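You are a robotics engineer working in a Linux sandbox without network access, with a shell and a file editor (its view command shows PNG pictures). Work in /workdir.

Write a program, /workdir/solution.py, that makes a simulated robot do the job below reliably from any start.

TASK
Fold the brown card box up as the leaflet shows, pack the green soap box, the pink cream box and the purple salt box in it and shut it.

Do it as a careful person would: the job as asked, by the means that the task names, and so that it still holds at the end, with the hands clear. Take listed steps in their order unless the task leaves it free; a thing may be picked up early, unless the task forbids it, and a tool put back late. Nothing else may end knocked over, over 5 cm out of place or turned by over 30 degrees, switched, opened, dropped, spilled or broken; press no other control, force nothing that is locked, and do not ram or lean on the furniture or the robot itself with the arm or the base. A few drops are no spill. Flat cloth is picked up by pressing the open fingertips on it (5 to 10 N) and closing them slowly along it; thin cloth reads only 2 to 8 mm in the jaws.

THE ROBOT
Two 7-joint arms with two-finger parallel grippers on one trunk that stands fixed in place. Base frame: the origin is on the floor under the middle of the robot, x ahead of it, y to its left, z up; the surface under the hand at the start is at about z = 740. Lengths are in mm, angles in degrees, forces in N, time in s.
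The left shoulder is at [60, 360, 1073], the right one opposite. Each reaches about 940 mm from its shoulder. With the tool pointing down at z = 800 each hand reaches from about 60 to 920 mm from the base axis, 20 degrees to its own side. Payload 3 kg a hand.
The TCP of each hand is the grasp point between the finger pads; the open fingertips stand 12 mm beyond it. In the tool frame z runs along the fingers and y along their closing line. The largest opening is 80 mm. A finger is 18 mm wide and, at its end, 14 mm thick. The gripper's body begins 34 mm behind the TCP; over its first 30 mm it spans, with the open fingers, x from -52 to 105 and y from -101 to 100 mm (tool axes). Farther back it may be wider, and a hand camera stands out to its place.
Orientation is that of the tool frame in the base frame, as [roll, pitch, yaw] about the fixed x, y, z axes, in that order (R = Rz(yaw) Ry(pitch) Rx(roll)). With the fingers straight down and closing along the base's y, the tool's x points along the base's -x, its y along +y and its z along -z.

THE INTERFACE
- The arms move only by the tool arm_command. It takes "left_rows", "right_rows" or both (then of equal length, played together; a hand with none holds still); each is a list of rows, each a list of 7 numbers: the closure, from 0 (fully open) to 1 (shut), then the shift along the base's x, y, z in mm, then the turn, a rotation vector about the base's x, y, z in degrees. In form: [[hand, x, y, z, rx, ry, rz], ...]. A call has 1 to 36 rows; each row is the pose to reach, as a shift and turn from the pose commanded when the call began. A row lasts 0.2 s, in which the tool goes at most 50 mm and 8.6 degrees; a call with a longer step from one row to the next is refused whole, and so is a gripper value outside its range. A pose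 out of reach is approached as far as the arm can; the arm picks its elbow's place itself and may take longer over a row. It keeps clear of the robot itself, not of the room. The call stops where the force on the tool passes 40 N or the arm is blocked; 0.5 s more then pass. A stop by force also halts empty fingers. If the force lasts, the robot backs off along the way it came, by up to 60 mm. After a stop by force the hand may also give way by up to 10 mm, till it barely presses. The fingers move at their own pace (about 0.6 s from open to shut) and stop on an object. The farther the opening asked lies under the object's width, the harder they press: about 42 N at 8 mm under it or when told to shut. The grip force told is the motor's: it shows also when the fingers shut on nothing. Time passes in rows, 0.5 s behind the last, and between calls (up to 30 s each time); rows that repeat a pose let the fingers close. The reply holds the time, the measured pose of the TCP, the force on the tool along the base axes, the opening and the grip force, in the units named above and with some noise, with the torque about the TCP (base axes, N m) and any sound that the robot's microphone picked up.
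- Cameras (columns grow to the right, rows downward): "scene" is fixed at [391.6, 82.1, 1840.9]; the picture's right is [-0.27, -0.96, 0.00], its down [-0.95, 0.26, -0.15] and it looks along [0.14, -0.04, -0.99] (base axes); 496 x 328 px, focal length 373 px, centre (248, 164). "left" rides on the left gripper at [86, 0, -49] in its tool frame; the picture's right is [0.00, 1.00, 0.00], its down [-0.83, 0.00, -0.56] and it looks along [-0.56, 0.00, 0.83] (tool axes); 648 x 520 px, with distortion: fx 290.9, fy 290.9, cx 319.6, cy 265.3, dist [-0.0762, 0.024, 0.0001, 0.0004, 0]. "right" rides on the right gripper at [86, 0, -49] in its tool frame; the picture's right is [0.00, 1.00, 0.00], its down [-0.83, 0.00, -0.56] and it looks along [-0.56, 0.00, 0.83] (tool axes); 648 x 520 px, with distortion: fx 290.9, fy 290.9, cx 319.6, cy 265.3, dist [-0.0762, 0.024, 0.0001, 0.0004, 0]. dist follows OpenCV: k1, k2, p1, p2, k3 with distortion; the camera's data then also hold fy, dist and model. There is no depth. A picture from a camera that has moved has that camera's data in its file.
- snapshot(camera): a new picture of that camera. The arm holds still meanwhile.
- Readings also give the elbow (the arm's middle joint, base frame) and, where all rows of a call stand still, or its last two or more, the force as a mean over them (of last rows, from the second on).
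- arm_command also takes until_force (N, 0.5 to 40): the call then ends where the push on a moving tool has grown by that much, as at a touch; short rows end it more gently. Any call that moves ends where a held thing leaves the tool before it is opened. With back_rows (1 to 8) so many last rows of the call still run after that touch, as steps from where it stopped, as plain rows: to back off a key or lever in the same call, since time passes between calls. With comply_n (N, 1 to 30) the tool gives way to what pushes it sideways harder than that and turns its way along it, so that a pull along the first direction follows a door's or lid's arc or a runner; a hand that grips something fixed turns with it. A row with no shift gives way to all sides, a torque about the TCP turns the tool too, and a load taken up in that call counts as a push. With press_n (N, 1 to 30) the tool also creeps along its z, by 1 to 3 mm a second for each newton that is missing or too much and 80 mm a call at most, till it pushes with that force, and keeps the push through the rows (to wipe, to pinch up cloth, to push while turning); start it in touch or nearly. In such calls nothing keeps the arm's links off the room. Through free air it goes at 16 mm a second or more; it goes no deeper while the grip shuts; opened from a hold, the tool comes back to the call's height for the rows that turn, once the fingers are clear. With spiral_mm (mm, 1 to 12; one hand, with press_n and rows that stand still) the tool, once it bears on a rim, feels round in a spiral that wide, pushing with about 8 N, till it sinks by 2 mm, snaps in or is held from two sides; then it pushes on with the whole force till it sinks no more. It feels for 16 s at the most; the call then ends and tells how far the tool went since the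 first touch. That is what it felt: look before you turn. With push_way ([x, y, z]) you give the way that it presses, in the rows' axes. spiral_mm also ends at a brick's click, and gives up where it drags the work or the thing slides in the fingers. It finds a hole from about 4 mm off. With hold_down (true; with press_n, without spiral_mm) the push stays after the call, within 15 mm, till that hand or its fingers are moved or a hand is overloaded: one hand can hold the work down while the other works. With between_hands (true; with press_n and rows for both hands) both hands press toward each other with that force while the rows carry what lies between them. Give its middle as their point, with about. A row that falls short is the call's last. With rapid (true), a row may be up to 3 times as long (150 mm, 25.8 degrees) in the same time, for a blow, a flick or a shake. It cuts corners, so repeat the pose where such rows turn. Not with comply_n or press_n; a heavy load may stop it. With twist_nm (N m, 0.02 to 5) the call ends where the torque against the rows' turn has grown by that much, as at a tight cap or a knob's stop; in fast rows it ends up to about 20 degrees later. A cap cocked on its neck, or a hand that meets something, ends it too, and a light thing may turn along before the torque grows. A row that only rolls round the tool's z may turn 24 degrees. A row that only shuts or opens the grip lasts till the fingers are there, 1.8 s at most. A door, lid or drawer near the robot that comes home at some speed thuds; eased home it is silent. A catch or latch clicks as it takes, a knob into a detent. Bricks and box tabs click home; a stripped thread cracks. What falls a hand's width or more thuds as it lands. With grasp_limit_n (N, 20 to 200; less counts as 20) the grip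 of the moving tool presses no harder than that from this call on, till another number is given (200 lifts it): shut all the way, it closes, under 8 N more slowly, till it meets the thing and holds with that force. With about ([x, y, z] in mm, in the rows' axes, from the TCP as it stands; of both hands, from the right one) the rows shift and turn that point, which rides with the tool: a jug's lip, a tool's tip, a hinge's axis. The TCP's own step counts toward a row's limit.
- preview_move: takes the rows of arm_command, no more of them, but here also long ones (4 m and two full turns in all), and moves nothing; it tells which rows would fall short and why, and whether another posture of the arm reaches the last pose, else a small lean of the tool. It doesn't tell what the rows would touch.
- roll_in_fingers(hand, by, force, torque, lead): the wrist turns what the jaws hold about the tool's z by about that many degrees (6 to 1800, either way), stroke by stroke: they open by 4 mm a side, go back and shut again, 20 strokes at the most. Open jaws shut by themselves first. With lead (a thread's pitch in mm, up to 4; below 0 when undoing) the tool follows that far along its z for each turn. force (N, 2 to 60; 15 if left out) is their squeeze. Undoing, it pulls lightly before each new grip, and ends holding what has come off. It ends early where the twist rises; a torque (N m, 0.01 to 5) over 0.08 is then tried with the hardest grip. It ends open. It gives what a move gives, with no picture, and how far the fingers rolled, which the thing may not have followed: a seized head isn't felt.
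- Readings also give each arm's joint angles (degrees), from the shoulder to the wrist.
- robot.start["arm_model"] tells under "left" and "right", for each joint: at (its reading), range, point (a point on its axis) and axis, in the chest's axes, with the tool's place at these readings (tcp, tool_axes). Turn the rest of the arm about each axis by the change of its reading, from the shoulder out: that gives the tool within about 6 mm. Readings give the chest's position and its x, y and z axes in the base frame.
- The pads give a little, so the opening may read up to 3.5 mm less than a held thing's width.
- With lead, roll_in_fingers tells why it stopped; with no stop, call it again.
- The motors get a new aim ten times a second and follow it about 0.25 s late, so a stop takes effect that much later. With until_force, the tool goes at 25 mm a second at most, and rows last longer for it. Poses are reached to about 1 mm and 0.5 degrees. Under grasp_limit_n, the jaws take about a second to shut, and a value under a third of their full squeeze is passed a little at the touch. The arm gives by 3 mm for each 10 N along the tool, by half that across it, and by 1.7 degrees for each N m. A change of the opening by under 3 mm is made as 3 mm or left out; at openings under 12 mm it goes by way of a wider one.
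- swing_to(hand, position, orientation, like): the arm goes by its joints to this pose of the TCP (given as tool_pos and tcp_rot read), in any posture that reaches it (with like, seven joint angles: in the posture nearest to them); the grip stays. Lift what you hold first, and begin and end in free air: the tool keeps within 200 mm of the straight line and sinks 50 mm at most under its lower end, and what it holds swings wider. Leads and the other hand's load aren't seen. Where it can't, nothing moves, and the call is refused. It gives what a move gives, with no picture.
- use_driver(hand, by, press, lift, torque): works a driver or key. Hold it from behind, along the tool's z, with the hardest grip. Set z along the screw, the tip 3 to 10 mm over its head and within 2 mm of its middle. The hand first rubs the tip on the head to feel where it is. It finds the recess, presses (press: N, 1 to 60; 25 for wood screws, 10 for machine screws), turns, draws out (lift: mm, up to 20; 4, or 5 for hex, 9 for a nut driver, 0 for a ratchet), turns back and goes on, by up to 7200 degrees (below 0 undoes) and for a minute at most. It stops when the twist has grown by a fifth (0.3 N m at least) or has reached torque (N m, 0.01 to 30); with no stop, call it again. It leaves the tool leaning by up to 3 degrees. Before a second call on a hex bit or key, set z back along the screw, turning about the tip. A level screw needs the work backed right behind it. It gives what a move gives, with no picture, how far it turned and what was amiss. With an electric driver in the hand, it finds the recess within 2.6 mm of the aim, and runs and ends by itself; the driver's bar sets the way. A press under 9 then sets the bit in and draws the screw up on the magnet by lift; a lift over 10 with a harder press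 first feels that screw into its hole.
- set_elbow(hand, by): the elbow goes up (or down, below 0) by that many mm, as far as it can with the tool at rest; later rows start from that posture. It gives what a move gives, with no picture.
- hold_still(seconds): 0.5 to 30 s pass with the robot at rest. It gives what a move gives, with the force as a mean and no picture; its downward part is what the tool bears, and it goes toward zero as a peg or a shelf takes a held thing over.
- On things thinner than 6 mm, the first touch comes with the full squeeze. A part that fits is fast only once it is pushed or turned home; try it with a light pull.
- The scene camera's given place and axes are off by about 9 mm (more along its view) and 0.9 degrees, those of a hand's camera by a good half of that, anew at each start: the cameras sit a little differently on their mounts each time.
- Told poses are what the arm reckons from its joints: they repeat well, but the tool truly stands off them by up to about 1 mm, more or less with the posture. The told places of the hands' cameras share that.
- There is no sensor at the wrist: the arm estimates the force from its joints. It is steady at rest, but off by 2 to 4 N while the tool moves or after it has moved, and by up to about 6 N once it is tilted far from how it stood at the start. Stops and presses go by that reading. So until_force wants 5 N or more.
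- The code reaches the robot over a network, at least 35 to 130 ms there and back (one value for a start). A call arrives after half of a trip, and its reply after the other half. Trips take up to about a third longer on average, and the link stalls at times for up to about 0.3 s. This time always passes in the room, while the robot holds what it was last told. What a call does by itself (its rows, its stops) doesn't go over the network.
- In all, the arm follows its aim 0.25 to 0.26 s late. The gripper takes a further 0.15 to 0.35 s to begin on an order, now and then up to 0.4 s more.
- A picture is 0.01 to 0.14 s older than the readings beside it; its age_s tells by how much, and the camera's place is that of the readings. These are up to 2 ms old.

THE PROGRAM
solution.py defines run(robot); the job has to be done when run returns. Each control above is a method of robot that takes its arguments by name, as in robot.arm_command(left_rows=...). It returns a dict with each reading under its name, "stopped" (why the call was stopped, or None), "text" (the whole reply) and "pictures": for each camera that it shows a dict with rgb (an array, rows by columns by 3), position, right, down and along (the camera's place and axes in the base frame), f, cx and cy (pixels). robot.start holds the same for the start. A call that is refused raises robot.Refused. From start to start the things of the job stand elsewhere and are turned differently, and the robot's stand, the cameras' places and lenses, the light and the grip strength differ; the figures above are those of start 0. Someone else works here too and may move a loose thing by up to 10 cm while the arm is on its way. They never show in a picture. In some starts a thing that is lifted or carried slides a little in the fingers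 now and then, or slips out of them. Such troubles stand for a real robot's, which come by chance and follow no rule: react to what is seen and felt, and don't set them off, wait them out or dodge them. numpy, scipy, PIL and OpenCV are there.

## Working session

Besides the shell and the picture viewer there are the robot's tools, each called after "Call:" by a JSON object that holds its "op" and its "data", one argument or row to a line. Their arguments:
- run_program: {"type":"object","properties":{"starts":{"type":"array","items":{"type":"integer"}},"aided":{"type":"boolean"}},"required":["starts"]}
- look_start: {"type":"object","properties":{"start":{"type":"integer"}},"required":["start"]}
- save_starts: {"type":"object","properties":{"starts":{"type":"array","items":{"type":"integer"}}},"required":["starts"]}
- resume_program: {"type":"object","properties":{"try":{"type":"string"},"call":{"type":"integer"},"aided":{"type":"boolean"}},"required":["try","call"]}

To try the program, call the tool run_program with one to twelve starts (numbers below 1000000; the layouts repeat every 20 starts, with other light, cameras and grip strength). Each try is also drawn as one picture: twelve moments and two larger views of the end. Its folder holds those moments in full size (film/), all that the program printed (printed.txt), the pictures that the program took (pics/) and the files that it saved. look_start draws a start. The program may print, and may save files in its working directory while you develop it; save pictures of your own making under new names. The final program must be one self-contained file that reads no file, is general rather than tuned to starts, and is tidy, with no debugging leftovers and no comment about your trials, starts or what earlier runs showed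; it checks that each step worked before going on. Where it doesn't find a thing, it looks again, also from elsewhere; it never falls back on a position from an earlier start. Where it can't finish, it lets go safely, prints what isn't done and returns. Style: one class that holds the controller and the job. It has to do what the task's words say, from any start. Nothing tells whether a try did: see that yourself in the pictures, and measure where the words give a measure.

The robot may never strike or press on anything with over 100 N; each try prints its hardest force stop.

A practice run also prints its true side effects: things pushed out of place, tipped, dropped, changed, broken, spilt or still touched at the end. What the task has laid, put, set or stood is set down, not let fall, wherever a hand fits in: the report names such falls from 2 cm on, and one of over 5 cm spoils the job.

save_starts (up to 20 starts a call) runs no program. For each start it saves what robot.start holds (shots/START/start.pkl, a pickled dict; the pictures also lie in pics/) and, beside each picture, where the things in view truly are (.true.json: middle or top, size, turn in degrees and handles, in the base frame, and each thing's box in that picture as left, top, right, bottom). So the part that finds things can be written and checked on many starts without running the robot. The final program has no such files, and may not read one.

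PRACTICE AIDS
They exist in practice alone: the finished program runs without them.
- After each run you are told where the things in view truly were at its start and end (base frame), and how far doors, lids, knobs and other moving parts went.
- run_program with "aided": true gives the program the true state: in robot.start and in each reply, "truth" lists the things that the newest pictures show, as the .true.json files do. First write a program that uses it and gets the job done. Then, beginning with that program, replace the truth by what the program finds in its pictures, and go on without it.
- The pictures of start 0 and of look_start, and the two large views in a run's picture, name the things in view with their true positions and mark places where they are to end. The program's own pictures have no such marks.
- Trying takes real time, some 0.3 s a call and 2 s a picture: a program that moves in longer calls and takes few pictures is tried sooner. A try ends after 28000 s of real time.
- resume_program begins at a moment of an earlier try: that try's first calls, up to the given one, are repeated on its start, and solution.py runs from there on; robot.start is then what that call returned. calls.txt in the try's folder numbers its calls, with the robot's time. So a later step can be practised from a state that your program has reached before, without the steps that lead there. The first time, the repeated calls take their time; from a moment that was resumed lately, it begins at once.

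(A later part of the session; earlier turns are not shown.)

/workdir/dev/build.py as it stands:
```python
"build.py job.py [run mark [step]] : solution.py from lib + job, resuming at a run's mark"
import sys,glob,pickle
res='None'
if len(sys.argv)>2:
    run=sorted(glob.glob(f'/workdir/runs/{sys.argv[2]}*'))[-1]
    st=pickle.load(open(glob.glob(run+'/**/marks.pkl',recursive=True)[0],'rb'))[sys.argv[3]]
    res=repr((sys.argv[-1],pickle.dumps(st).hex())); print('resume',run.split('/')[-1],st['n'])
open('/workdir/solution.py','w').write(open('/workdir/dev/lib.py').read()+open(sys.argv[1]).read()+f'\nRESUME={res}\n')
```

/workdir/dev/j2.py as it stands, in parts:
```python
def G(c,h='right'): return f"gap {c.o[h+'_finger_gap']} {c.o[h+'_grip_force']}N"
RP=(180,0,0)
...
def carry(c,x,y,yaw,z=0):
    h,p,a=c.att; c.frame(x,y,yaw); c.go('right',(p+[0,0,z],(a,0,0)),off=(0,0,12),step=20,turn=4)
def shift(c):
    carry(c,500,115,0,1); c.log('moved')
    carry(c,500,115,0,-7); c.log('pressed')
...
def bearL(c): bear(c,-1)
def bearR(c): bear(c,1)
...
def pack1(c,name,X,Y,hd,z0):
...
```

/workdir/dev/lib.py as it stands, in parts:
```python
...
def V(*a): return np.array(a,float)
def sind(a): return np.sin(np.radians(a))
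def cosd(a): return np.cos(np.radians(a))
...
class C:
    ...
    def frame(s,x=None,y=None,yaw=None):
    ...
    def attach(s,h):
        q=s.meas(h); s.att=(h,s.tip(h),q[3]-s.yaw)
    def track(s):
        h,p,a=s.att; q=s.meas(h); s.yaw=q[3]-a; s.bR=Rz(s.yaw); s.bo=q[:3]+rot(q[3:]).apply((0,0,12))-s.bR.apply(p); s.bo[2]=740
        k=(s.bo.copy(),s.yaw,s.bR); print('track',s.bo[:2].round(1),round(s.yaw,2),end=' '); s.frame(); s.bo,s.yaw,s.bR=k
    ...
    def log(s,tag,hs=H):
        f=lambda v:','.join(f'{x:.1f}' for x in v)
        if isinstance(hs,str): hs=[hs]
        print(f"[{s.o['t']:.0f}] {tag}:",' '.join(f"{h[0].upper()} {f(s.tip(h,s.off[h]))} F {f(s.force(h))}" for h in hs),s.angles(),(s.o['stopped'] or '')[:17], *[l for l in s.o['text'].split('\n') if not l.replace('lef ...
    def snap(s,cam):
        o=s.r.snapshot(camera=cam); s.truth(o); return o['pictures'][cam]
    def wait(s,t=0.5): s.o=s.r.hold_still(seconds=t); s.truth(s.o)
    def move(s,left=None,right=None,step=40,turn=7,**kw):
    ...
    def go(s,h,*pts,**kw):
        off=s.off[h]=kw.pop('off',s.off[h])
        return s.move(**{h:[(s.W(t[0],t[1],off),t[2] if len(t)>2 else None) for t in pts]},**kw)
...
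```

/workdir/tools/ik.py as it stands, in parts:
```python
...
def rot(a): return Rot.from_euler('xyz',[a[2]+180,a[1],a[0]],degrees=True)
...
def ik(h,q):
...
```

```bash
cd /workdir; cat dev/j1.py; echo ------------; cat dev/j2.py; echo -------; cat tools/ik.py; cat tools/sheet.py; cat tools/geo.py
```

```text
HL=(180,-8,0)
def hold(c):
    c.snap('scene'); c.frame()
    c.move(left=[(c.W((0,85,120),HL),0),c.W((0,85,12),HL)],right=[(c.W((-110,-160,200),(270,0,0)),0),c.W((-110,-72,60),(270,0,0))])
    c.go('left',((0,85,-2),HL),step=3,until_force=6); c.log('touch')
    c.rel('left',(0,0,-8),step=4); c.log('press')
    c.snap('right'); c.frame()
def cmd(c,h):
    return c.bR.inv().apply(c.q[h][:3]+rot(c.q[h][3:]).apply(c.off[h])-c.bo), tuple(c.q[h][3:]-[c.yaw,0,0])
def settle(c,h,o,p,R,bias):
    "folder h down to the table at p, holder o pressing again"
    c.go(h,((*p,20),R),((*p,4),R))
    c.go(h,((*p,-3),R),step=1.5,until_force=5); c.log('table',h)
    w={h:[c.q[h]+V(0,0,0.4,0,0,0)]}
    if c.o['stopped']:
        c.sync(o); f=c.force(o)[2]; d=(24-f)/2.6
        w[o]=[c.q[o]+V(*c.bR.apply(V(-0.25*d,0,-d)+bias),0,0,0)]
    c.move(**w,step=4); c.log('up')
    return cmd(c,h)[0][2]
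def side(c,s,pre=7):
    if s<0: c.attach('left')
    c.track()
    R=(270,0,s*1.5); off=(0,s*14,12); Y=-72; x=(86.5)
    c.go('right',((s*150,Y,85),R,1),off=off)
    z=settle(c,'right','left',(s*148,Y),R,V(s,0,0)); r=58.5-pre; c.track()
    arc=lambda t:((s*(x+r*cosd(t)),Y,z+58*sind(t)-0.1*t),R)
    c.go('right',((s*145,Y,z),R),((s*(x+r),Y,z-(1.0 if s>0 else -0.5)),R),arc(0.1),*[arc(t) for t in (3,8,15,25,35,45,55)],step=10); c.log('lift'); c.track()
    R2=(270,10,0)
    def arc(t):
        if t<=90: return ((s*(x+54*cosd(t)+1.5*sind(t)),Y,58.5*sind(t)-11),R2)
        return ((s*(x+48.5*cosd(t)+1.5*sind(t)),Y,1.5+48.5*sind(t)-1.5*cosd(t)),R2)
    c.go('right',((s*150,Y,38),R),((s*150,Y,4),R2),((s*139,Y,5),R2),*[arc(t) for t in (22,30,40,50,62,75,90,105,120,135)],((s*45,Y,17),R2),step=20); c.log('over')
    c.wait(5); c.log('held')
    c.go('right',*[arc(t) for t in (135,120,105,90)],((s*108,Y,50),R2),((s*108,Y,85),R2)); c.log('back')
def sideL(c): side(c,-1)
def sideR(c): side(c,1)
def ear(c,s):
    c.track()
    R=(270,12,-20*s); g=1-30/80; z=26
    c.go('right',((s*126,-128,95),R,g),((s*126,-128,z),R),off=(0,s*29,12),step=25)
    c.go('right',*[((s*(88-46*sind(b)),-97-46*cosd(b),z),R) for b in (-30,-10,10,30,50,65,80)]); c.log('in','right')
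    R=(270,20,0)
    c.go('right',((s*98,-99,z+2),R),((s*98,-89,z+3),R),((s*89,-84,z+4),R),((s*88,-50,z+5),R),off=(0,-s*15,12),step=20); c.log('along','right')
    c.wait(1.5)
    c.go('right',((s*88.5,-88,z+4),R),((s*93,-104,z+8),R),((s*98,-115,90),R),step=25); c.log('out','right')
def earR(c): ear(c,1)
def earL(c): ear(c,-1); c.snap('right'); c.snap('scene'); c.log('ears')
STEPS=[hold,sideL,sideR,earR,earL]
def front1(c):
    c.track()
    R=(180,0,1.5); off=(0,14,12)
    c.go('right',((-50,-200,110),(270,0,0),1),((0,-217,100),R),off=off)
    z=settle(c,'right','left',(0,-216.5),R,V(0,-1,0)); r=122-6; c.track()
    arc=lambda t:((0,-91.5-r*cosd(t),z+r*sind(t)),R)
    c.go('right',((0,-213.5,z),R),((0,-209,z),R),*[arc(t) for t in (2,5,10,17,25)],step=15); c.log('lift')
    c.go('right',*[arc(t) for t in (33,42,52,62)],step=15); c.log('lift')
    c.go('right',((0,-185,110),R),((0,-220,70),R),((0,-220,7),R),step=25); c.log('off')
def front2(c):
    c.track(); g=0.5
    c.go('right',((0,-209,8),(180,0,0)),((0,-205,24),(180,0,0)),((0,-198,40),(180,0,-3)),((0,-187,55),(180,0,-8)),step=20); c.log('curl')
    c.go('right',((0,-161,77),(180,0,-15),g),((0,-137,85),(180,0,-25)),off=(0,34,12),step=10); c.log('curl')
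    R=(180,0,-30)
    c.go('right',((0,-115,78),R),((0,-97,69),R),step=15); c.log('push')
    c.go('right',((0,-92,69),R),step=15); c.log('push')
    c.wait(2); c.log('held')
def roll(c):
    c.track(); g=42; R=(180,0,-35)
    def M(fw,psi,s,rho=35):
        H3=V(-91.5-58*cosd(fw),1.5+58*sind(fw))+6.8*V(-cosd(fw+psi*0.6),sind(fw+psi*0.6)); f=fw+psi
        k=1.5+7*abs(sind(f-180+rho))
        return ((0,*(H3+s*V(-cosd(f),sind(f))+k*V(-sind(f),-cosd(f)))),R)
    c.go('right',((0,-115,72),(180,0,-30)),((0,-138,98),R,1-g/80),step=15)
    c.go('right',M(66,12,41),M(73,22,41),M(78,35,40),off=(0,g/2+7,12),step=12); c.log('roll')
    c.go('right',M(78,50,39),step=12); c.log('roll')
    c.go('right',M(79,62,38),((0,-60,80),R),step=12); c.log('roll')
    c.go('right',((0,-59,66),R),step=6); c.log('roll')
    c.sync('left'); c.go('left',((0,85,12),HL),((0,200,120),HL)); c.log('away')
def tuck(c):
    c.snap('left')
    def Q(psi,s,rho):
        H3=V(-91.5,59.5)+6.8*V(sind(psi*0.55),cosd(psi*0.55)); q=H3+s*V(sind(psi),cosd(psi))+1.5*V(-cosd(psi),sind(psi))
        g=(q[0]+93.5)/cosd(rho); m=q-g/2*V(cosd(rho),sind(rho))
        return ((0,*m),(180,0,-rho),1-g/80)
    c.go('right',Q(105,27,30),Q(115,28,22),off=(0,0,12),step=8); c.log('tuck','right')
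    c.go('right',Q(125,29,15),Q(135,29,8),Q(145,30,0),step=8); c.log('tuck','right')
    c.go('right',Q(155,30,0),Q(165,30,0),*[((0,-88,29),(180,0,0),1-6/80)]*4); c.log('shut','right'); print(c.o['right_finger_gap'],c.o['right_grip_force'])
    c.snap('left'); c.snap('right')
STEPS+=[front1,front2,roll,tuck]
def click(c):
    R=(180,0,0); G=lambda:print(c.o['right_finger_gap'],c.o['right_grip_force'])
    c.go('right',*[((0,-83,37),R,1-20/80)]*3,*[((0,-79,37),R,1-30/80)]*3,((0,-79,16),R),step=8); c.log('low','right'); G()
    c.go('right',*[((0,-86,16),R,1)]*6); c.log('shut','right'); G()
    for i in range(6):
        g=c.o['right_finger_gap']
        if g<10.5: break
        c.go('right',*[((0,-87,16),R,1-(g+1)/80)]*3); c.log('ease','right'); G()
        c.go('right',*[((0,-87,16),R,1)]*4); c.log('shut','right'); G()
    print([k for k in c.o if not k.startswith(('left','right'))])
    c.go('right',*[((0,-85,16),R,1-30/80)]*4); c.log('ease','right'); G()
    c.snap('right'); c.log('seen')
STEPS+=[click]
def seat(c):
    R=(180,0,0); G=lambda:print(c.o['right_finger_gap'],c.o['right_grip_force'],[c.ang(k) for k in ('FW','WT','IW')])
    for g in (11,10,9,7):
        c.go('right',*[((0,-85,17),R,1-15/80)]*2,*[((0,-85,17),R,1-g/80)]*5); c.log('pinch','right'); G()
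        c.go('right',((0,-85,9),R),((0,-85,9),R),step=4); c.log('palm','right'); G()
    c.go('right',((0,-85,17),R),*[((0,-85,17),R,1-15/80)]*3);G()
    for i in range(2):
        c.go('right',*[((0,-85,16),R,1)]*6,grasp_limit_n=200); c.log('shut','right'); G()
        c.go('right',*[((0,-85,17),R,1-12.5/80)]*3);G()
    c.go('right',*[((0,-85,17),R,1-30/80)]*3,((0,-85,90),R),((0,-86,70),R,1),((0,-86,70),R,1),((0,-86,66),R,1)); c.log('above','right')
    c.go('right',((0,-86,48),R),step=3); c.log('top','right'); G()
STEPS+=[seat]
------------
def G(c,h='right'): return f"gap {c.o[h+'_finger_gap']} {c.o[h+'_grip_force']}N"
RP=(180,0,0)
def seat(c):
    for g in (7,6,8,5):
        c.go('right',*[((0,-86,17),RP,1-15/80)]*2,*[((0,-86,17),RP,1-g/80)]*5,((0,-86,8),RP),((0,-86,8),RP),step=4.5); c.log('seat '+G(c),'right')
        if 'click' in c.o['text']: break
    c.go('right',*[((0,-86,8),RP,1-15/80)]*3,((0,-86,3),RP),((0,-86,3),RP),step=3); c.log('home '+G(c),'right')
    c.go('right',((0,-86,15),RP),*[((0,-86,15),RP,1)]*4); c.log('grip '+G(c),'right')
    c.snap('right'); c.snap('left'); c.frame(); c.attach('right')
def carry(c,x,y,yaw,z=0):
    h,p,a=c.att; c.frame(x,y,yaw); c.go('right',(p+[0,0,z],(a,0,0)),off=(0,0,12),step=20,turn=4)
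def shift(c):
    carry(c,500,115,0,1); c.log('moved')
    carry(c,500,115,0,-7); c.log('pressed')
def bear(c,s):
    c.track()
    R=(90,12,20*s); g=1-30/80; z=26
    c.go('left',((s*126,128,110),R,g),((s*126,128,z),R),off=(0,-s*29,12),step=30)
    c.go('left',*[((s*(88-46*sind(b)),97+46*cosd(b),z),R) for b in (-30,-10,10,30,50,65,80)]); c.log('in')
    R=(90,20,0)
    c.go('left',((s*98,99,z+2),R),((s*98,89,z+3),R),((s*89,84,z+4),R),((s*88,50,z+5),R),off=(0,s*15,12),step=20); c.log('along')
    c.wait(2.5)
    c.go('left',((s*88.5,88,z+4),R),((s*93,104,z+8),R),((s*98,115,110),R),step=25); c.log('out')
def bearL(c): bear(c,-1)
def bearR(c): bear(c,1)
def tipped(c,a,z):
    h,p,hd=c.att; e=V(0,-93,0)
    return c.W(e+Rot.from_euler('x',a,degrees=True).apply(p-e)+[0,0,z],(hd,0,-a))
PE=(0,-101,-95)
def back(c):
    c.track()
    c.go('left',((0,420,190),(180,0,15),1),off=PE)
    c.move(right=[tipped(c,0,3),tipped(c,10,12),tipped(c,28,20)],step=15,turn=4); c.snap('scene'); c.log('tipped')
    c.go('left',((0,400,142),(180,0,15)),((0,280,142),(180,0,15)),step=25); c.log('under')
    c.move(right=[tipped(c,10,12),tipped(c,0,2),tipped(c,0,-5)],left=[c.W((0,255,140),(180,0,15),PE)],step=15,turn=4); c.snap('scene'); c.log('down')
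    c.go('left',((0,200,135),(180,0,15)),((0,140,122),(180,0,8)),step=15); c.log('push')
    c.go('left',((0,100,115),(180,0,0)),((0,95,115),(180,0,0)),step=12); c.snap('scene'); c.log('push')
    c.wait(4)
    c.go('left',((0,140,122),(180,0,8)),((0,220,137),(180,0,15)),((0,330,145),(180,0,15)),((0,330,330),(180,0,0)),step=30); c.snap('scene'); c.snap('left'); c.log('back')
def turn(c):
    carry(c,490,110,-35,1); c.log('turned')
    h,p,a=c.att; c.go('right',*[(p,(a,0,0),0.6)]*3,(p+[0,0,110],(a,0,0))); c.snap('right'); c.snap('scene'); c.log('free'); c.frame()
def pack1(c,name,X,Y,hd,z0):
    t=c.T[name]; w=min(t['size'][:2]); yaw=t['yaw']+(0 if t['size'][0]>t['size'][1] else 90)
    want=hd+c.yaw; a=yaw+180*round((min(max(want,190),300)-yaw)/180)
    q=lambda z:V(*t['centre'][:2],740+z+12,a,0,0)
    c.move(right=[(q(120),1-(w+26)/80),q(30),q(z0)],step=35)
    c.move(right=[(q(z0),1)]*6,grasp_limit_n=20); c.log('grip '+G(c),'right')
    c.move(right=[q(z0+15),q(110)],step=25); c.log('lift '+G(c),'right')
    R=(hd,0,0); c.go('right',((X,Y,110),R),((X,Y,z0+12),R),off=(0,0,12),step=30); c.log('over '+G(c),'right')
    c.go('right',((X,Y,z0+2),R),step=4); c.log('down '+G(c),'right')
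    c.go('right',*[((X,Y,z0+2),R,1-(w+5)/80)]*4,((X,Y,35),R),((X,Y,120),R),step=25,grasp_limit_n=200); c.snap('right'); c.log('off '+G(c),'right')
    t=c.T[name]; print(name,c.bR.inv().apply(t['centre']-c.bo).round(1),t['yaw']-c.yaw); c.frame()
def pack(c):
    pack1(c,'green soap box',-33,25,270,12); pack1(c,'pink cream box',0,-41,180,13.5); pack1(c,'purple salt box',34,25,270,12)
STEPS=[seat,shift,bearL,bearR,back,turn,pack]
-------
"elbow-up analytic IK (arm plane vertical); returns J4, J5, J6, J7 in the robot's conventions and points"
import numpy as np
from scipy.spatial.transform import Rotation as Rot
def rot(a): return Rot.from_euler('xyz',[a[2]+180,a[1],a[0]],degrees=True)
SH={'left':np.array([60,360,1073.]),'right':np.array([60,-360,1073.])}
U=lambda v:v/np.linalg.norm(v)
def ik(h,q):
    S=SH[h]; M=rot(q[3:]).as_matrix(); z=M[:,2]; P=np.array(q[:3])-206.8*z
    r=P-S; r[2]=0; r=U(r-z*(r@z)); a,b=326.6,392.8
    for i in range(40):
        W=P-88*r; d=np.linalg.norm(W-S); dd=min(d,a+b-0.01); e=U(W-S); up=U(np.array([0,0,1.])-e*e[2])
        ca=(a*a+dd*dd-b*b)/(2*a*dd); E=S+a*(ca*e+np.sqrt(max(0,1-ca*ca))*up); n=np.cross(up,e)
        f=Rot.from_rotvec(n*np.radians(12.1)).apply(U(W-E))
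        r2=f-z*(f@z); r2=U(r2)*(1 if r2@r>0 else -1); r=U(r+0.4*r2)
    j4=206.8-np.degrees(np.arccos(np.clip((a*a+b*b-dd*dd)/(2*a*b),-1,1)))
    j6=np.degrees(np.arctan2(f@r,f@z)); n6=np.cross(r,z); j5=np.degrees(np.arctan2(np.cross(n,n6)@f,n@n6))
    j7=np.degrees(np.arctan2(r@M[:,1],-r@M[:,0]))
    return dict(d=d,j4=j4,j5=j5,j6=j6,j7=j7,E=E,W=W,P=P)
if __name__=='__main__':
    for h,q in (('left',(518.5,341.3,864.2,181.6,-8.5,0.3)),('right',(529.5,55.5,769.2,182,0.2,-0.7)),('left',(590,272.1,1007.5,180,0,0)),('left',(412,244,763,90,12,-20)),('left',(343,246,768,90,12,-20))):
        print({k:np.round(v).tolist() for k,v in ik(h,np.array(q,float)).items()})
import sys,glob
from PIL import Image, ImageDraw
# sheet.py run cols scale names...
run=sorted(glob.glob(f'/workdir/runs/{sys.argv[1]}*'))[-1]; cols=int(sys.argv[2]); sc=float(sys.argv[3])
names=sys.argv[4:] or [p.split('/')[-1][:-4] for p in sorted(glob.glob(run+'/pics/*.png')) if '/000_' not in p]
fs=[]
for n in names: fs+=sorted(glob.glob(f'{run}/pics/{n}*.png')) if '/' not in n else sorted(glob.glob(f'{run}/{n}*.png'))
w,h=int(648*sc),int(520*sc); rows=(len(fs)+cols-1)//cols
o=Image.new('RGB',(w*cols,h*rows))
for i,f in enumerate(fs):
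    im=Image.open(f).convert('RGB')
    if 'left' in f or 'right' in f: im=im.rotate(180)
    k=min(w/im.width,h/im.height); im=im.resize((int(im.width*k),int(im.height*k)),Image.LANCZOS)
    ImageDraw.Draw(im).text((4,4),f.split('/')[-1][:-4],fill=(255,255,0)); o.paste(im,(w*(i%cols),h*(i//cols)))
o.save('/workdir/view/a.png')
import numpy as np, json, cv2
from PIL import Image
def load(path):
    c=json.load(open(path.replace('.png','.json'))); c['rgb']=np.array(Image.open(path).convert('RGB')); return c
def project(c,P):
    P=np.asarray(P,float)-np.array(c['position'])
    z=P@np.array(c['along']); x=P@np.array(c['right'])/z; y=P@np.array(c['down'])/z
    if 'dist' in c:
        k1,k2,p1,p2,k3=c['dist']; r=x*x+y*y; k=1+k1*r+k2*r*r+k3*r**3
        x,y=x*k+2*p1*x*y+p2*(r+2*x*x), y*k+p1*(r+2*y*y)+2*p2*x*y
    return np.stack([c['f']*x+c['cx'],c.get('fy',c['f'])*y+c['cy']],-1)
def rect(c,o,yaw,xr,yr,z,s):
    a=np.radians(yaw); ex=np.array([np.cos(a),np.sin(a),0]); ey=np.array([-np.sin(a),np.cos(a),0])
    X,Y=np.meshgrid(np.arange(xr[0],xr[1],1/s),np.arange(yr[1],yr[0],-1/s))
    P=np.array([o[0],o[1],z])+X[...,None]*ex+Y[...,None]*ey
    uv=project(c,P).astype(np.float32)
    return cv2.remap(c['rgb'],uv[...,0],uv[...,1],cv2.INTER_CUBIC)
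```

```bash
cd /workdir; ls runs | tail -5; cat runs/035*/printed.txt | tail -30; ls runs/035*/ runs/035*/pics runs/035*/film; ls view
```

```text
031_start8
032_start8
033_start8
034_start8
035_start8
--- seat (call 67)
[121] seat gap 10.0 12.3N: R 0.9,-86.0,17.0 F -6.0,-5.2,19.8  WT=69 IW=110 box=525,144,741 y2 t0 
[124] seat gap 9.2 12.0N: R 0.9,-84.9,15.7 F -4.7,-4.0,18.2  WT=80 IW=100 box=525,145,742 y2 t0  heard: click, click
[127] home gap 15.5 0.0N: R 1.5,-83.2,14.6 F -4.0,-0.8,23.0  FW=90 WT=88 IW=91 box=525,145,741 y2 t0 
[129] grip gap 9.2 23.5N: R 0.5,-85.8,15.2 F 0.5,1.1,0.9  box=525,145,742 y2 t0 
frame 525.0 144.6 2.07
--- shift (call 73)
[130] moved: L 16.7,226.1,112.3 F 0.3,-0.4,1.3 R 1.7,-88.1,15.9 F 0.6,-0.1,0.2  box=500,115,742 y0 t0 
[131] pressed: L 16.5,226.1,112.5 F 0.4,-0.5,1.2 R 2.1,-87.8,15.1 F -4.1,-4.1,15.7  box=501,116,742 y0 t0 
--- bearL (call 75)
track [500.7 115.6] 0.07 frame 500.8 115.6 0.12
[139] !!: L -56.8,126.6,20.9 F 0.4,1.6,3.1 R 1.9,-88.3,14.9 F 1.0,-1.3,1.2  LBE=46 box=502,115,742 y0 t0 stopped in row 7  stops so far: 1, the hardest at 40 N
stopped in row 7 (left hand): the force on the tool passed its limit at 40 N (the readings are from after the stop); the commanded pose is now the measured one
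runs/035_start8/:
calls.txt
film
film.png
marks.pkl
pics
printed.txt
solution.py

runs/035_start8/film:
00_118s.png
01_118s.png
02_127s.png
03_127s.png
04_127s.png
05_127s.png
06_137s.png
07_137s.png
08_137s.png
09_137s.png
10_139s.png
11_139s.png

runs/035_start8/pics:
091_right.json
091_right.png
097_right.json
097_right.png
098_left.json
098_left.png
a.png
l006.png
l008.png
l010.png
l013.png
scenes0.png
scenes1.png
```

View /workdir/start0/pics/000_scene.png

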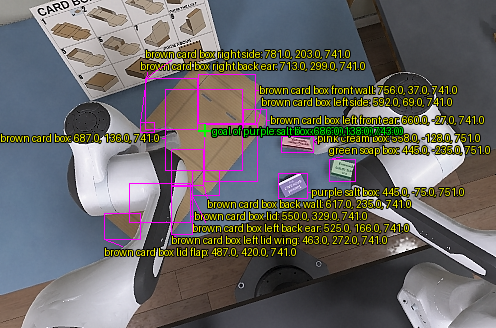

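```bash
cd /workdir; cat tools/clear.py; cat > /tmp/t.py <<'E'
import sys; sys.path.insert(0,'/workdir/tools')
from ik import *
def W(b,p,a,off):
    a=np.array(a,float)+[b[2],0,0]; R=Rot.from_euler('z',b[2],degrees=True)
    return np.r_[np.array([b[0],b[1],740])+R.apply(p)-rot(a).apply(off),a]
for b in ((500,115,-20),(500,100,-10),(480,100,-35),(540,100,0)):
  for tilt in (0,8):
    out=[]
    for s in (-1,1):
      for p in ((s*130,125,26),(s*88,150,26),(s*40,90,26),(s*60,45,26)):
        k=ik('left',W(b,p,(90,tilt,0),(0,0,12))); out.append(f"{k['j4']:.0f}/{k['j6']:.0f}")
    k=ik('right',W(b,(0,-86,15),(180,0,0),(0,0,12)))
    print(b,tilt,out,'R',round(k['j4']),round(k['j6']))
E
python3 /tmp/t.py
```

```text
"offline clearance model: hands as point clouds / boxes, card as panels"
import numpy as np, cv2
from scipy.spatial import cKDTree
from scipy.spatial.transform import Rotation as Rot
def rot(a): return Rot.from_euler('xyz',[a[2]+180,a[1],a[0]],degrees=True)
def boxpts(x,y,z,d=3.0,x2=None,y2=None):
    P=[]
    n=lambda r:np.linspace(r[0],r[1],max(2,int(abs(r[1]-r[0])/d)+1))
    zs=n(z)
    for i,zz in enumerate(zs):
        t=i/(len(zs)-1); xr=np.array(x)*(1-t)+np.array(x2 or x)*t; yr=np.array(y)*(1-t)+np.array(y2 or y)*t
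        X,Y=np.meshgrid(n(xr),n(yr)); m=np.ones(X.shape,bool)
        if 0<i<len(zs)-1: m[1:-1,1:-1]=False
        P.append(np.stack([X[m],Y[m],np.full(m.sum(),zz)],1))
    return np.vstack(P)
def hand(gap):
    g=gap/2; D={}
    for n,s in (('+',1),('-',-1)):
        D['tip'+n]=boxpts((-9,9),(s*g,s*(g+14)),(12,-5),2)
        D['fin'+n]=boxpts((-9,9),(s*(g+2),s*(g+14)),(-5,-34),3,(-10.5,10.5),(s*(g+2),s*(g+26)))
    D['palm']=np.vstack([boxpts((-14,14),(-101,101),(-34,-60),3,(-31,31)),boxpts((-31,31),(-101,101),(-60,-100),4)])
    D['block']=boxpts((-52,-30),(-16,16),(-48,-92),4)
    D['cam']=np.vstack([boxpts((70,105),(-21,21),(-48,-92),4),boxpts((25,90),(-13,13),(-88,-102),4)])
    D['wrist']=boxpts((-45,45),(-45,45),(-100,-260),6)
    return D
def place(p,a,gap,off=(0,0,12)):
    R=rot(a); t=np.array(p,float)-R.apply(off)
    return {k:R.apply(v)+t for k,v in hand(gap).items()}
def mirror(P): return [(-x,y) for x,y in P[::-1]]
RS=[(86.5,-88),(145,-88),(145,88),(86.5,88)]
RBE=[(88,88),(144,88),(144,127),(134,147),(88,147)]
RFE=[(x,-y) for x,y in RBE[::-1]]
RW=[(81.7,156),(105,168),(122,186),(133,212),(133,300),(81.7,318)]
PAN={'base':(None,None,None,[(-86.5,-91.5),(86.5,-91.5),(86.5,91.5),(-86.5,91.5)]),
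'RS':('base',(86.5,0),(0,-1),RS),'LS':('base',(-86.5,0),(0,1),mirror(RS)),
'RBE':('RS',(0,88),(1,0),RBE),'LBE':('LS',(0,88),(1,0),mirror(RBE)),
'RFE':('RS',(0,-88),(-1,0),RFE),'LFE':('LS',(0,-88),(-1,0),mirror(RFE)),
'FW':('base',(0,-91.5),(-1,0),[(-86.5,-149.5),(86.5,-149.5),(86.5,-91.5),(-86.5,-91.5)]),
'WT':('FW',(0,-149.5),(-1,0),[(-85,-156.3),(85,-156.3),(85,-149.5),(-85,-149.5)]),
'IW':('WT',(0,-156.3),(-1,0),[(-83,-213.5),(83,-213.5),(85,-156.3),(-85,-156.3)]),
'BW':('base',(0,91.5),(1,0),[(-86.5,91.5),(86.5,91.5),(86.5,149.7),(-86.5,149.7)]),
'LID':('BW',(0,149.7),(1,0),[(-82,149.7),(82,149.7),(82,323),(-82,323)]),
'RW':('LID',(81.7,0),(0,-1),RW),'LW':('LID',(-81.7,0),(0,1),mirror(RW)),
'FL':('LID',(0,323),(1,0),[(-77,323),(77,323),(67,371),(-67,371)])}
def tf(n,A):
    par,p,ax,_=PAN[n]
    if par is None: return np.eye(3),np.zeros(3)
    R0,t0=tf(par,A); R=Rot.from_rotvec(np.array([*ax,0])*A.get(n,0),degrees=True).as_matrix(); p=np.array([*p,1.5])
    return R0@R,R0@(p-R@p)+t0
def card(A):
    D={}
    for n,(_,_,_,poly) in PAN.items():
        P=np.array(poly,np.float32); lo,hi=P.min(0),P.max(0)
        G=[(x,y) for x in np.linspace(lo[0],hi[0],int((hi-lo)[0]/3)+2) for y in np.linspace(lo[1],hi[1],int((hi-lo)[1]/3)+2) if cv2.pointPolygonTest(P,(float(x),float(y)),True)>-0.01]
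        R,t=tf(n,A); D[n]=np.c_[G,np.full(len(G),1.5)]@R.T+t
    return D
def dist(A,B,sub=0,lim=25,skip=()):
    out=[]
    for a,P in A.items():
        T=cKDTree(P)
        for b,Q in B.items():
            d=T.query(Q,distance_upper_bound=lim+5)[0].min()-sub
            if d<lim and a not in skip: out.append((round(d),a,b))
    return ' '.join(f'{a}/{b}={d}' for d,a,b in sorted(out)[:5])
def check(tag,L,R,A):
    C=card(A); s=f'{tag}: '
    for n,h in (('L',L),('R',R)):
        if h: s+=f'| {n}: '+dist(h,C,1.5,10)+' zmin '+str(round(min(v[:,2].min() for k,v in h.items() if k[:3] not in('tip','fin'))))+' '
    if L and R: s+='| LR: '+dist(L,R,0,45)
    print(s)
def draw(items,name='/workdir/view/a.png'):
    ims=[]
    for L,R,A in items:
        row=[]
        for ax in ((1,0),(1,2),(0,2)):
            im=np.full((330,480,3),255,np.uint8)
            for D,col in ((card(A),(60,110,170)),(L,(200,120,0)),(R,(0,0,220))):
                for P in (D or {}).values():
                    u=(240+(P[:,ax[0]]-(40 if ax[0]==1 else 0))*0.7).astype(int); v=((165 if ax[1]==0 else 300)-P[:,ax[1]]*0.7).astype(int); m=(u>=0)&(u<480)&(v>=0)&(v<330); im[v[m],u[m]]=col
            row.append(im)
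        ims.append(np.hstack(row))
    cv2.imwrite(name,np.vstack(ims))
(500, 115, -20) 0 ['159/6', '152/10', '144/14', '147/13', '108/33', '117/28', '128/22', '124/25'] R 121 25
(500, 115, -20) 8 ['156/12', '149/16', '142/18', '146/15', '107/35', '116/31', '127/25', '124/26'] R 121 25
(500, 100, -10) 0 ['162/4', '156/8', '146/14', '147/13', '112/30', '122/26', '131/21', '125/24'] R 122 25
(500, 100, -10) 8 ['158/10', '153/12', '145/15', '146/13', '112/31', '122/27', '131/21', '125/23'] R 122 25
(480, 100, -35) 0 ['155/8', '147/13', '142/16', '147/13', '105/34', '113/30', '127/23', '124/25'] R 128 21
(480, 100, -35) 8 ['152/16', '144/20', '139/21', '145/18', '103/38', '111/35', '125/28', '123/28'] R 128 21
(540, 100, 0) 0 ['159/7', '153/10', '141/16', '141/16', '109/32', '120/27', '126/23', '119/27'] R 112 29
(540, 100, 0) 8 ['155/9', '151/11', '141/15', '142/13', '110/31', '120/26', '127/22', '121/24'] R 112 29
```

```bash
cd /workdir; python3 - <<'E'
s=open('dev/j2.py').read()
a=s.index('def shift(c):'); b=s.index('def bearL(c)')
s=s[:a]+'''def shift(c):
    carry(c,500,115,-20,1); c.log('moved')
    carry(c,500,115,-20,-7); c.log('pressed')
def bear(c,s):
    c.track()
    R=(90,6,0); z=36
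    def P(b,z=z,r=40):
        k=16*abs(cosd(b))+10*abs(sind(b))
        return ((s*(86.5-r*sind(b)+k*cosd(b)),89+r*cosd(b)+k*sind(b),z),R)
    c.go('left',(*P(-45,100),1),P(-45),*[P(b) for b in (-20,5,30,55,80,105,130,145,158)],off=(0,0,12),step=30); c.log('in')
    c.wait(2.5)
    c.go('left',P(130),P(105),P(80),P(70,100),step=30); c.log('out')
'''+s[b:]
s=s.replace("def bearR(c): bear(c,1)","def bearR(c): bear(c,1); c.snap('left'); c.log('ears')")
open('dev/j2.py','w').write(s)
E
python3 dev/build.py dev/j2.py 035 shift
```

```text
resume 035_start8 73
```

Call:
{"op": "resume_program", "data": {
  "try": "035_start8",
  "call": 73,
  "aided": true
}}

```text
start 8: the program ran to its end; ended at 173 s after 20 calls; force stops 1, the hardest at 40 N; side effects: post box front is still touched; post box inner is still touched; post box lid is still touched; picture: runs/036_start8/film.png
truly, at the start (base frame, mm): brown card box middle [519.0, 142.0, 741.0], turned 1.0 degrees; green soap box middle [564.0, -214.0, 751.0], turned -152.0 degrees; brown card box inside top [519.0, 144.0, 743.0], turned 1.0 degrees; pink cream box middle [545.0, -302.0, 751.0], turned -11.0 degrees; purple salt box middle [765.0, -258.0, 751.0], turned -108.0 degrees; brown card box back wall middle [517.0, 263.0, 741.0], turned to -0.0 degrees (shut 90.0, open 0.0); brown card box right side middle [635.0, 144.0, 741.0], turned to -0.0 degrees (shut 90.0, open 0.0); brown card box right back ear middle [632.0, 262.0, 741.0], turned to 0.0 degrees (shut 90.0, open 0.0); brown card box left side middle [403.0, 140.0, 741.0], turned to -0.0 degrees (shut 90.0, open 0.0); brown card box front wall middle [521.0, 22.0, 741.0], turned to -0.0 degrees (shut 90.0,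 open 0.0); brown card box left back ear middle [401.0, 258.0, 741.0], turned to 0.0 degrees (shut 90.0, open 0.0); brown card box right front ear middle [636.0, 27.0, 741.0], turned to -0.0 degrees (shut 90.0, open 0.0); brown card box inner wall middle [522.0, -43.0, 741.0], turned to -0.0 degrees (shut 90.0, open 0.0); brown card box wall top middle [521.0, -11.0, 741.0], turned to -0.0 degrees (shut 90.0, open 0.0); brown card box left front ear middle [405.0, 23.0, 741.0], turned to -0.0 degrees (shut 90.0, open 0.0); brown card box lid middle [515.0, 379.0, 741.0], turned to 0.0 degrees (shut 90.0, open 0.0)
truly, at the end (base frame, mm): brown card box middle [503.0, 116.0, 742.0], turned -19.0 degrees; green soap box middle [564.0, -214.0, 751.0], turned -152.0 degrees; brown card box inside top [503.0, 118.0, 743.0], turned -19.0 degrees; pink cream box middle [545.0, -302.0, 751.0], turned -11.0 degrees; purple salt box middle [765.0, -258.0, 751.0], turned -108.0 degrees; brown card box front wall middle [472.0, 30.0, 771.0], turned to 89.7 degrees (shut 90.0, open 0.0); brown card box inner wall middle [474.0, 36.0, 771.0], turned to 92.8 degrees (shut 90.0, open 0.0); brown card box wall top middle [473.0, 33.0, 800.0], turned to 87.7 degrees (shut 90.0, open 0.0); brown card box left front ear middle [419.0, 52.0, 771.0], turned to 89.6 degrees (shut 90.0, open 0.0); brown card box back wall middle [543.0, 230.0, 743.0], turned to 3.3 degrees (shut 90.0, open 0.0); brown card box right side middle [584.0, 88.0, 771.0], turned to 89.9 degrees (shut 90.0, open 0.0); brown card box lid middle [538.0, 217.0, 820.0], turned to 116.3 degrees (shut 90.0, open 0.0); brown card box left side middle [421.0, 145.0, 771.0], turned to 89.2 degrees (shut 90.0, open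 0.0); brown card box right back ear middle [586.0, 180.0, 771.0], turned to 90.6 degrees (shut 90.0, open 0.0); brown card box left back ear middle [477.0, 216.0, 771.0], turned to 95.0 degrees (shut 90.0, open 0.0); brown card box right lid wing middle [636.0, 180.0, 823.0], turned to 0.1 degrees (shut 90.0, open 0.0)
truly, parts that move: brown card box back wall turns from 90 (shut) to 0 (open) degrees: -0 at the start, -3.6 to 9.5 on the way, 3.3 at the end; brown card box right side turns from 90 (shut) to 0 (open) degrees: -0 at the start, -0 to 89.9 on the way, 89.9 at the end; brown card box right back ear turns from 90 (shut) to 0 (open) degrees: 0 at the start, -15.5 to 160.8 on the way, 90.6 at the end; brown card box left side turns from 90 (shut) to 0 (open) degrees: -0 at the start, -0 to 89.8 on the way, 89.2 at the end; brown card box front wall turns from 90 (shut) to 0 (open) degrees: -0 at the start, -0 to 90.4 on the way, 89.7 at the end; brown card box left back ear turns from 90 (shut) to 0 (open) degrees: 0 at the start, -29.3 to 168.5 on the way, 95 at the end; brown card box right front ear turns from 90 (shut) to 0 (open) degrees: -0 at the start, -0 to 89.6 on the way, 89.6 at the end; brown card box inner wall turns from 90 (shut) to 0 (open) degrees: -0 at the start, -0 to 109.5 on the way, 92.8 at the end
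--- shift (call 73)
[131] moved: L -61.5,218.2,112.3 F 0.7,-0.3,1.4 R 1.4,-88.7,15.3 F -0.6,0.6,0.2  box=500,115,742 y-20 t0 
[132] pressed: L -61.8,218.0,112.5 F 0.8,-0.4,1.3 R 1.8,-87.7,14.9 F -2.9,-5.2,16.0  box=501,115,741 y-20 t0 
--- bearL (call 75)
track [500.6 115.5] -19.93 frame 500.8 115.4 -19.84
[138] in: L -56.2,57.5,28.9 F 2.5,2.2,2.3 R 1.6,-87.9,14.7 F -2.3,-2.4,13.3  LBE=168 box=501,116,741 y-20 t0 
[143] out: L -55.6,115.3,93.4 F 1.6,0.6,2.1 R 1.9,-87.7,14.8 F -1.9,-2.7,14.9  LBE=95 
--- bearR (call 78)
track [501.4 116. ] -19.93 frame 501.4 115.8 -20.01
[148] in: L 52.3,56.8,28.9 F -1.3,1.5,3.5 R 1.6,-88.2,14.8 F -2.4,-2.1,15.2  RS=90 RBE=161 box=502,116,741 y-20 t0 
[153] out: L 52.1,114.7,92.9 F 1.0,-0.2,0.5 R 1.7,-88.1,14.8 F -2.0,-1.7,13.1  RBE=91 
[153] ears: L 52.1,114.7,92.9 F 1.0,-0.2,0.5 R 1.7,-88.1,14.8 F -2.0,-1.7,13.1  
--- back (call 82)
track [501.9 116.1] -19.93 frame 501.8 116.0 -19.77
[158] tipped: L -1.1,418.8,182.9 F 2.6,0.7,1.3 R 1.6,-95.8,35.4 F 0.5,1.5,-1.0  BW=-4 LID=-2 box=498,105,804 y-20 t27 
[161] under: L -0.3,279.2,135.7 F 1.3,1.4,1.7 R 0.9,-98.2,33.0 F -1.0,-1.7,-2.8  FW=90 IW=93 LID=63 FL=11 box=495,105,762 y-19 t4  the left forearm leant on something, up to 17 N
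[163] down: L -0.9,254.5,133.7 F -1.5,1.9,4.2 R 2.2,-87.4,17.2 F -2.5,-4.2,15.1  LID=66 box=501,117,741 y-19 t0  the left forearm leant on something, up to 4 N
[166] push: L -1.3,144.2,120.7 F -4.8,15.0,17.9 R 2.2,-87.2,17.1 F -1.7,-3.2,14.4  BW=8 LID=96 box=502,117,741 y-19 t0 
[167] push: L 0.1,102.4,112.0 F 0.9,16.5,5.9 R 2.3,-88.9,16.9 F -3.1,-8.2,16.1  BW=10 LID=126 FL=-4 box=502,115,741 y-20 t0 
[173] !!: L -1.3,122.4,120.1 F -0.9,0.1,4.0 R 2.7,-87.7,16.8 F -0.8,1.0,-0.5  BW=3 LID=116 box=503,116,742 y-19 t0 stopped in row 3  stops so far: 1, the hardest at 40 N
stopped in row 3 (left hand): the force on the tool passed its limit at 40 N (the readings are from after the stop); the commanded pose is now the measured one
```

View /workdir/runs/036_start8/film.png

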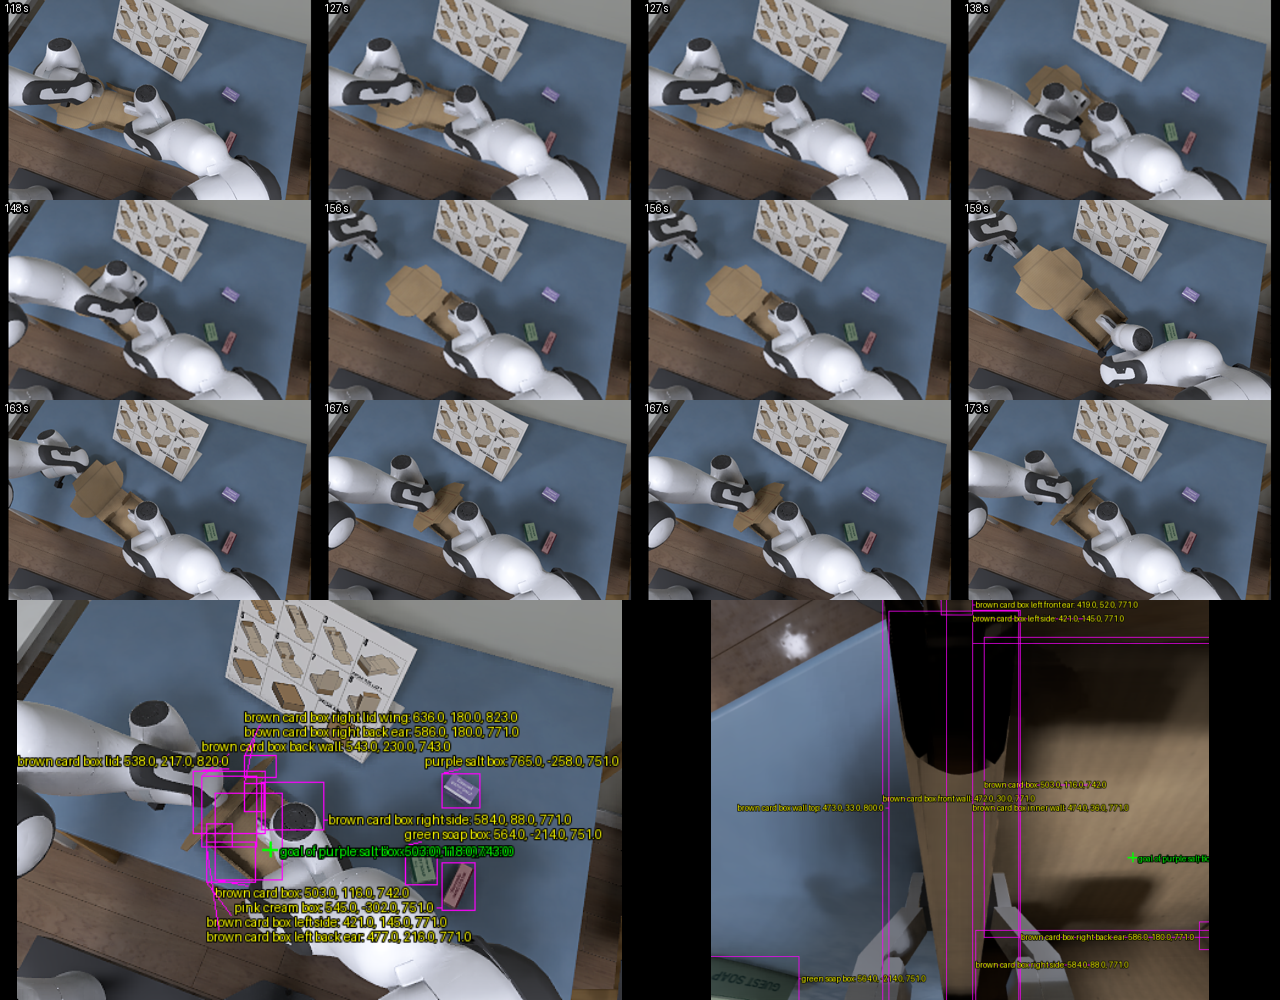

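```bash
cd /workdir
python3 - <<'E'
s=open('dev/j2.py').read()
a=s.index('def tipped(c,a,z):'); b=s.index('def pack1(')
s=s[:a]+'''def carry(c,x,y,yaw,z=0):
    h,p,a=c.att; c.frame(x,y,yaw); c.go(h,(p+[0,0,z],(a,0,0)),off=(0,0,12),step=20,turn=4)
def tipped(c,a,z):
    h,p,hd=c.att; e=V(0,92,0)
    return c.W(e+Rot.from_euler('x',-a,degrees=True).apply(p-e)+[0,0,z],(hd,0,a))
def swap(c):
    c.track(); h,p,a=c.att
    c.go('right',(p,(a,0,0)),*[(p,(a,0,0),0.6)]*3,(p+[0,0,70],(a,0,0)),off=(0,0,12))
    c.move(right=[V(450,-280,950,230,0,0)],left=[c.W((0,60,110),(140,0,0))])
    c.go('left',((0,-88,85),RP,0.6),((0,-88,16),RP),*[((0,-88,16),RP,1)]*5,off=(0,0,12),step=30); c.log('grip '+G(c,'left'),'left'); c.snap('left'); c.frame(); c.attach('left')
def back(c):
    carry(c,500,100,0,1)
    for a in (30,60,90):
        c.move(left=[tipped(c,b,1) for b in range(a-25,a+1,5)],step=25,turn=5); c.log('tipped '+G(c,'left'),'left'); print(c.o['left_joint angles'])
    c.snap('scene'); c.log('held','left'); c.wait(4)
    c.move(left=[tipped(c,b,1) for b in range(85,-1,-5)],step=25,turn=5); c.snap('scene'); c.log('back','left')
def turn(c):
    carry(c,490,110,-35,0); c.log('turned')
    h,p,a=c.att; c.go(h,*[(p,(a,0,0),0.6)]*3,(p+[0,0,90],(a,0,0))); c.snap(h); c.frame()
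    c.go(h,((-200,-40,200),(180,0,0))); c.snap('scene'); c.log('free')
'''+s[b:]
s=s.replace("bearR,back","bearR,swap,back")
open('dev/j2.py','w').write(s)
E
python3 dev/build.py dev/j2.py 036 back swap
```

```text
resume 036_start8 82
```

Call:
{"op": "resume_program", "data": {
  "try": "036_start8",
  "call": 82,
  "aided": true
}}

```text
start 8: the program ran to its end; ended at 160 s after 3 calls; force stops 1, the hardest at 40 N; side effects: none; picture: runs/037_start8/film.png
truly, at the start (base frame, mm): brown card box middle [519.0, 142.0, 741.0], turned 1.0 degrees; green soap box middle [564.0, -214.0, 751.0], turned -152.0 degrees; brown card box inside top [519.0, 144.0, 743.0], turned 1.0 degrees; pink cream box middle [545.0, -302.0, 751.0], turned -11.0 degrees; purple salt box middle [765.0, -258.0, 751.0], turned -108.0 degrees; brown card box back wall middle [517.0, 263.0, 741.0], turned to -0.0 degrees (shut 90.0, open 0.0); brown card box right side middle [635.0, 144.0, 741.0], turned to -0.0 degrees (shut 90.0, open 0.0); brown card box right back ear middle [632.0, 262.0, 741.0], turned to 0.0 degrees (shut 90.0, open 0.0); brown card box left side middle [403.0, 140.0, 741.0], turned to -0.0 degrees (shut 90.0, open 0.0); brown card box front wall middle [521.0, 22.0, 741.0], turned to -0.0 degrees (shut 90.0, open 0.0); brown card box left back ear middle [401.0, 258.0, 741.0], turned to 0.0 degrees (shut 90.0, open 0.0); brown card box right front ear middle [636.0, 27.0, 741.0], turned to -0.0 degrees (shut 90.0, open 0.0); brown card box inner wall middle [522.0, -43.0, 741.0], turned to -0.0 degrees (shut 90.0, open 0.0); brown card box wall top middle [521.0, -11.0, 741.0], turned to -0.0 degrees (shut 90.0, open 0.0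); brown card box left front ear middle [405.0, 23.0, 741.0], turned to -0.0 degrees (shut 90.0, open 0.0); brown card box lid middle [515.0, 379.0, 741.0], turned to 0.0 degrees (shut 90.0, open 0.0)
truly, at the end (base frame, mm): brown card box middle [502.0, 116.0, 742.0], turned -20.0 degrees; green soap box middle [564.0, -214.0, 751.0], turned -152.0 degrees; brown card box inside top [503.0, 118.0, 743.0], turned -20.0 degrees; pink cream box middle [545.0, -302.0, 751.0], turned -11.0 degrees; purple salt box middle [765.0, -258.0, 751.0], turned -108.0 degrees; brown card box front wall middle [471.0, 30.0, 771.0], turned to 89.5 degrees (shut 90.0, open 0.0); brown card box inner wall middle [474.0, 36.0, 771.0], turned to 87.1 degrees (shut 90.0, open 0.0); brown card box wall top middle [472.0, 33.0, 799.0], turned to 92.2 degrees (shut 90.0, open 0.0); brown card box left front ear middle [418.0, 52.0, 771.0], turned to 89.6 degrees (shut 90.0, open 0.0); brown card box left side middle [421.0, 146.0, 771.0], turned to 89.5 degrees (shut 90.0, open 0.0); brown card box right side middle [584.0, 87.0, 771.0], turned to 89.9 degrees (shut 90.0, open 0.0); brown card box left back ear middle [477.0, 216.0, 771.0], turned to 95.2 degrees (shut 90.0, open 0.0); brown card box right back ear middle [586.0, 179.0, 771.0], turned to 90.7 degrees (shut 90.0, open 0.0); brown card box back wall middle [543.0, 230.0, 742.0], turned to -0.1 degrees (shut 90.0, open 0.0); brown card box lid middle [583.0, 338.0, 741.0], turned to 0.1 degrees (shut 90.0, open 0.0); brown card box left lid wing middle [485.0, 377.0, 742.0], turned to 0.1 degrees (shut 90.0, open 0.0)
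truly, parts that move: brown card box back wall turns from 90 (shut) to 0 (open) degrees: -0 at the start, -0.1 to -0 on the way, -0.1 at the end; brown card box right side turns from 90 (shut) to 0 (open) degrees: -0 at the start, -0 to 89.9 on the way, 89.9 at the end; brown card box right back ear turns from 90 (shut) to 0 (open) degrees: 0 at the start, -15.5 to 160.8 on the way, 90.7 at the end; brown card box left side turns from 90 (shut) to 0 (open) degrees: -0 at the start, -0 to 89.5 on the way, 89.5 at the end; brown card box front wall turns from 90 (shut) to 0 (open) degrees: -0 at the start, -0 to 90 on the way, 89.5 at the end; brown card box left back ear turns from 90 (shut) to 0 (open) degrees: 0 at the start, -29.3 to 168.5 on the way, 95.2 at the end; brown card box right front ear turns from 90 (shut) to 0 (open) degrees: -0 at the start, -0 to 89.6 on the way, 89.6 at the end; brown card box inner wall turns from 90 (shut) to 0 (open) degrees: -0 at the start, -0 to 91.9 on the way, 87.1 at the end
--- swap (call 82)
track [501.9 116.1] -19.93 frame 501.8 116.0 -19.77
[160] !!: L -0.8,-89.4,15.0 F -0.1,0.2,1.5 R 86.1,-389.9,197.3 F -0.4,1.6,0.2  FW=90 WT=92 IW=87 box=502,116,742 y-20 t0 stopped in row 9  stops so far: 1, the hardest at 40 N
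stopped in row 9 (left hand): the force on the tool passed its limit at 40 N (the readings are from after the stop); the commanded pose is now the measured one
```

```bash
cd /workdir; python3 - <<'E'
s=open('dev/j2.py').read()
s=s.replace("((0,-88,16),RP),*[((0,-88,16),RP,1)]*5","((0,-88,26),RP),((0,-88,20),RP),((0,-88,17),RP),*[((0,-88,17),RP,1)]*5")
open('dev/j2.py','w').write(s)
E
python3 dev/build.py dev/j2.py 036 back swap
```

```text
resume 036_start8 82
```

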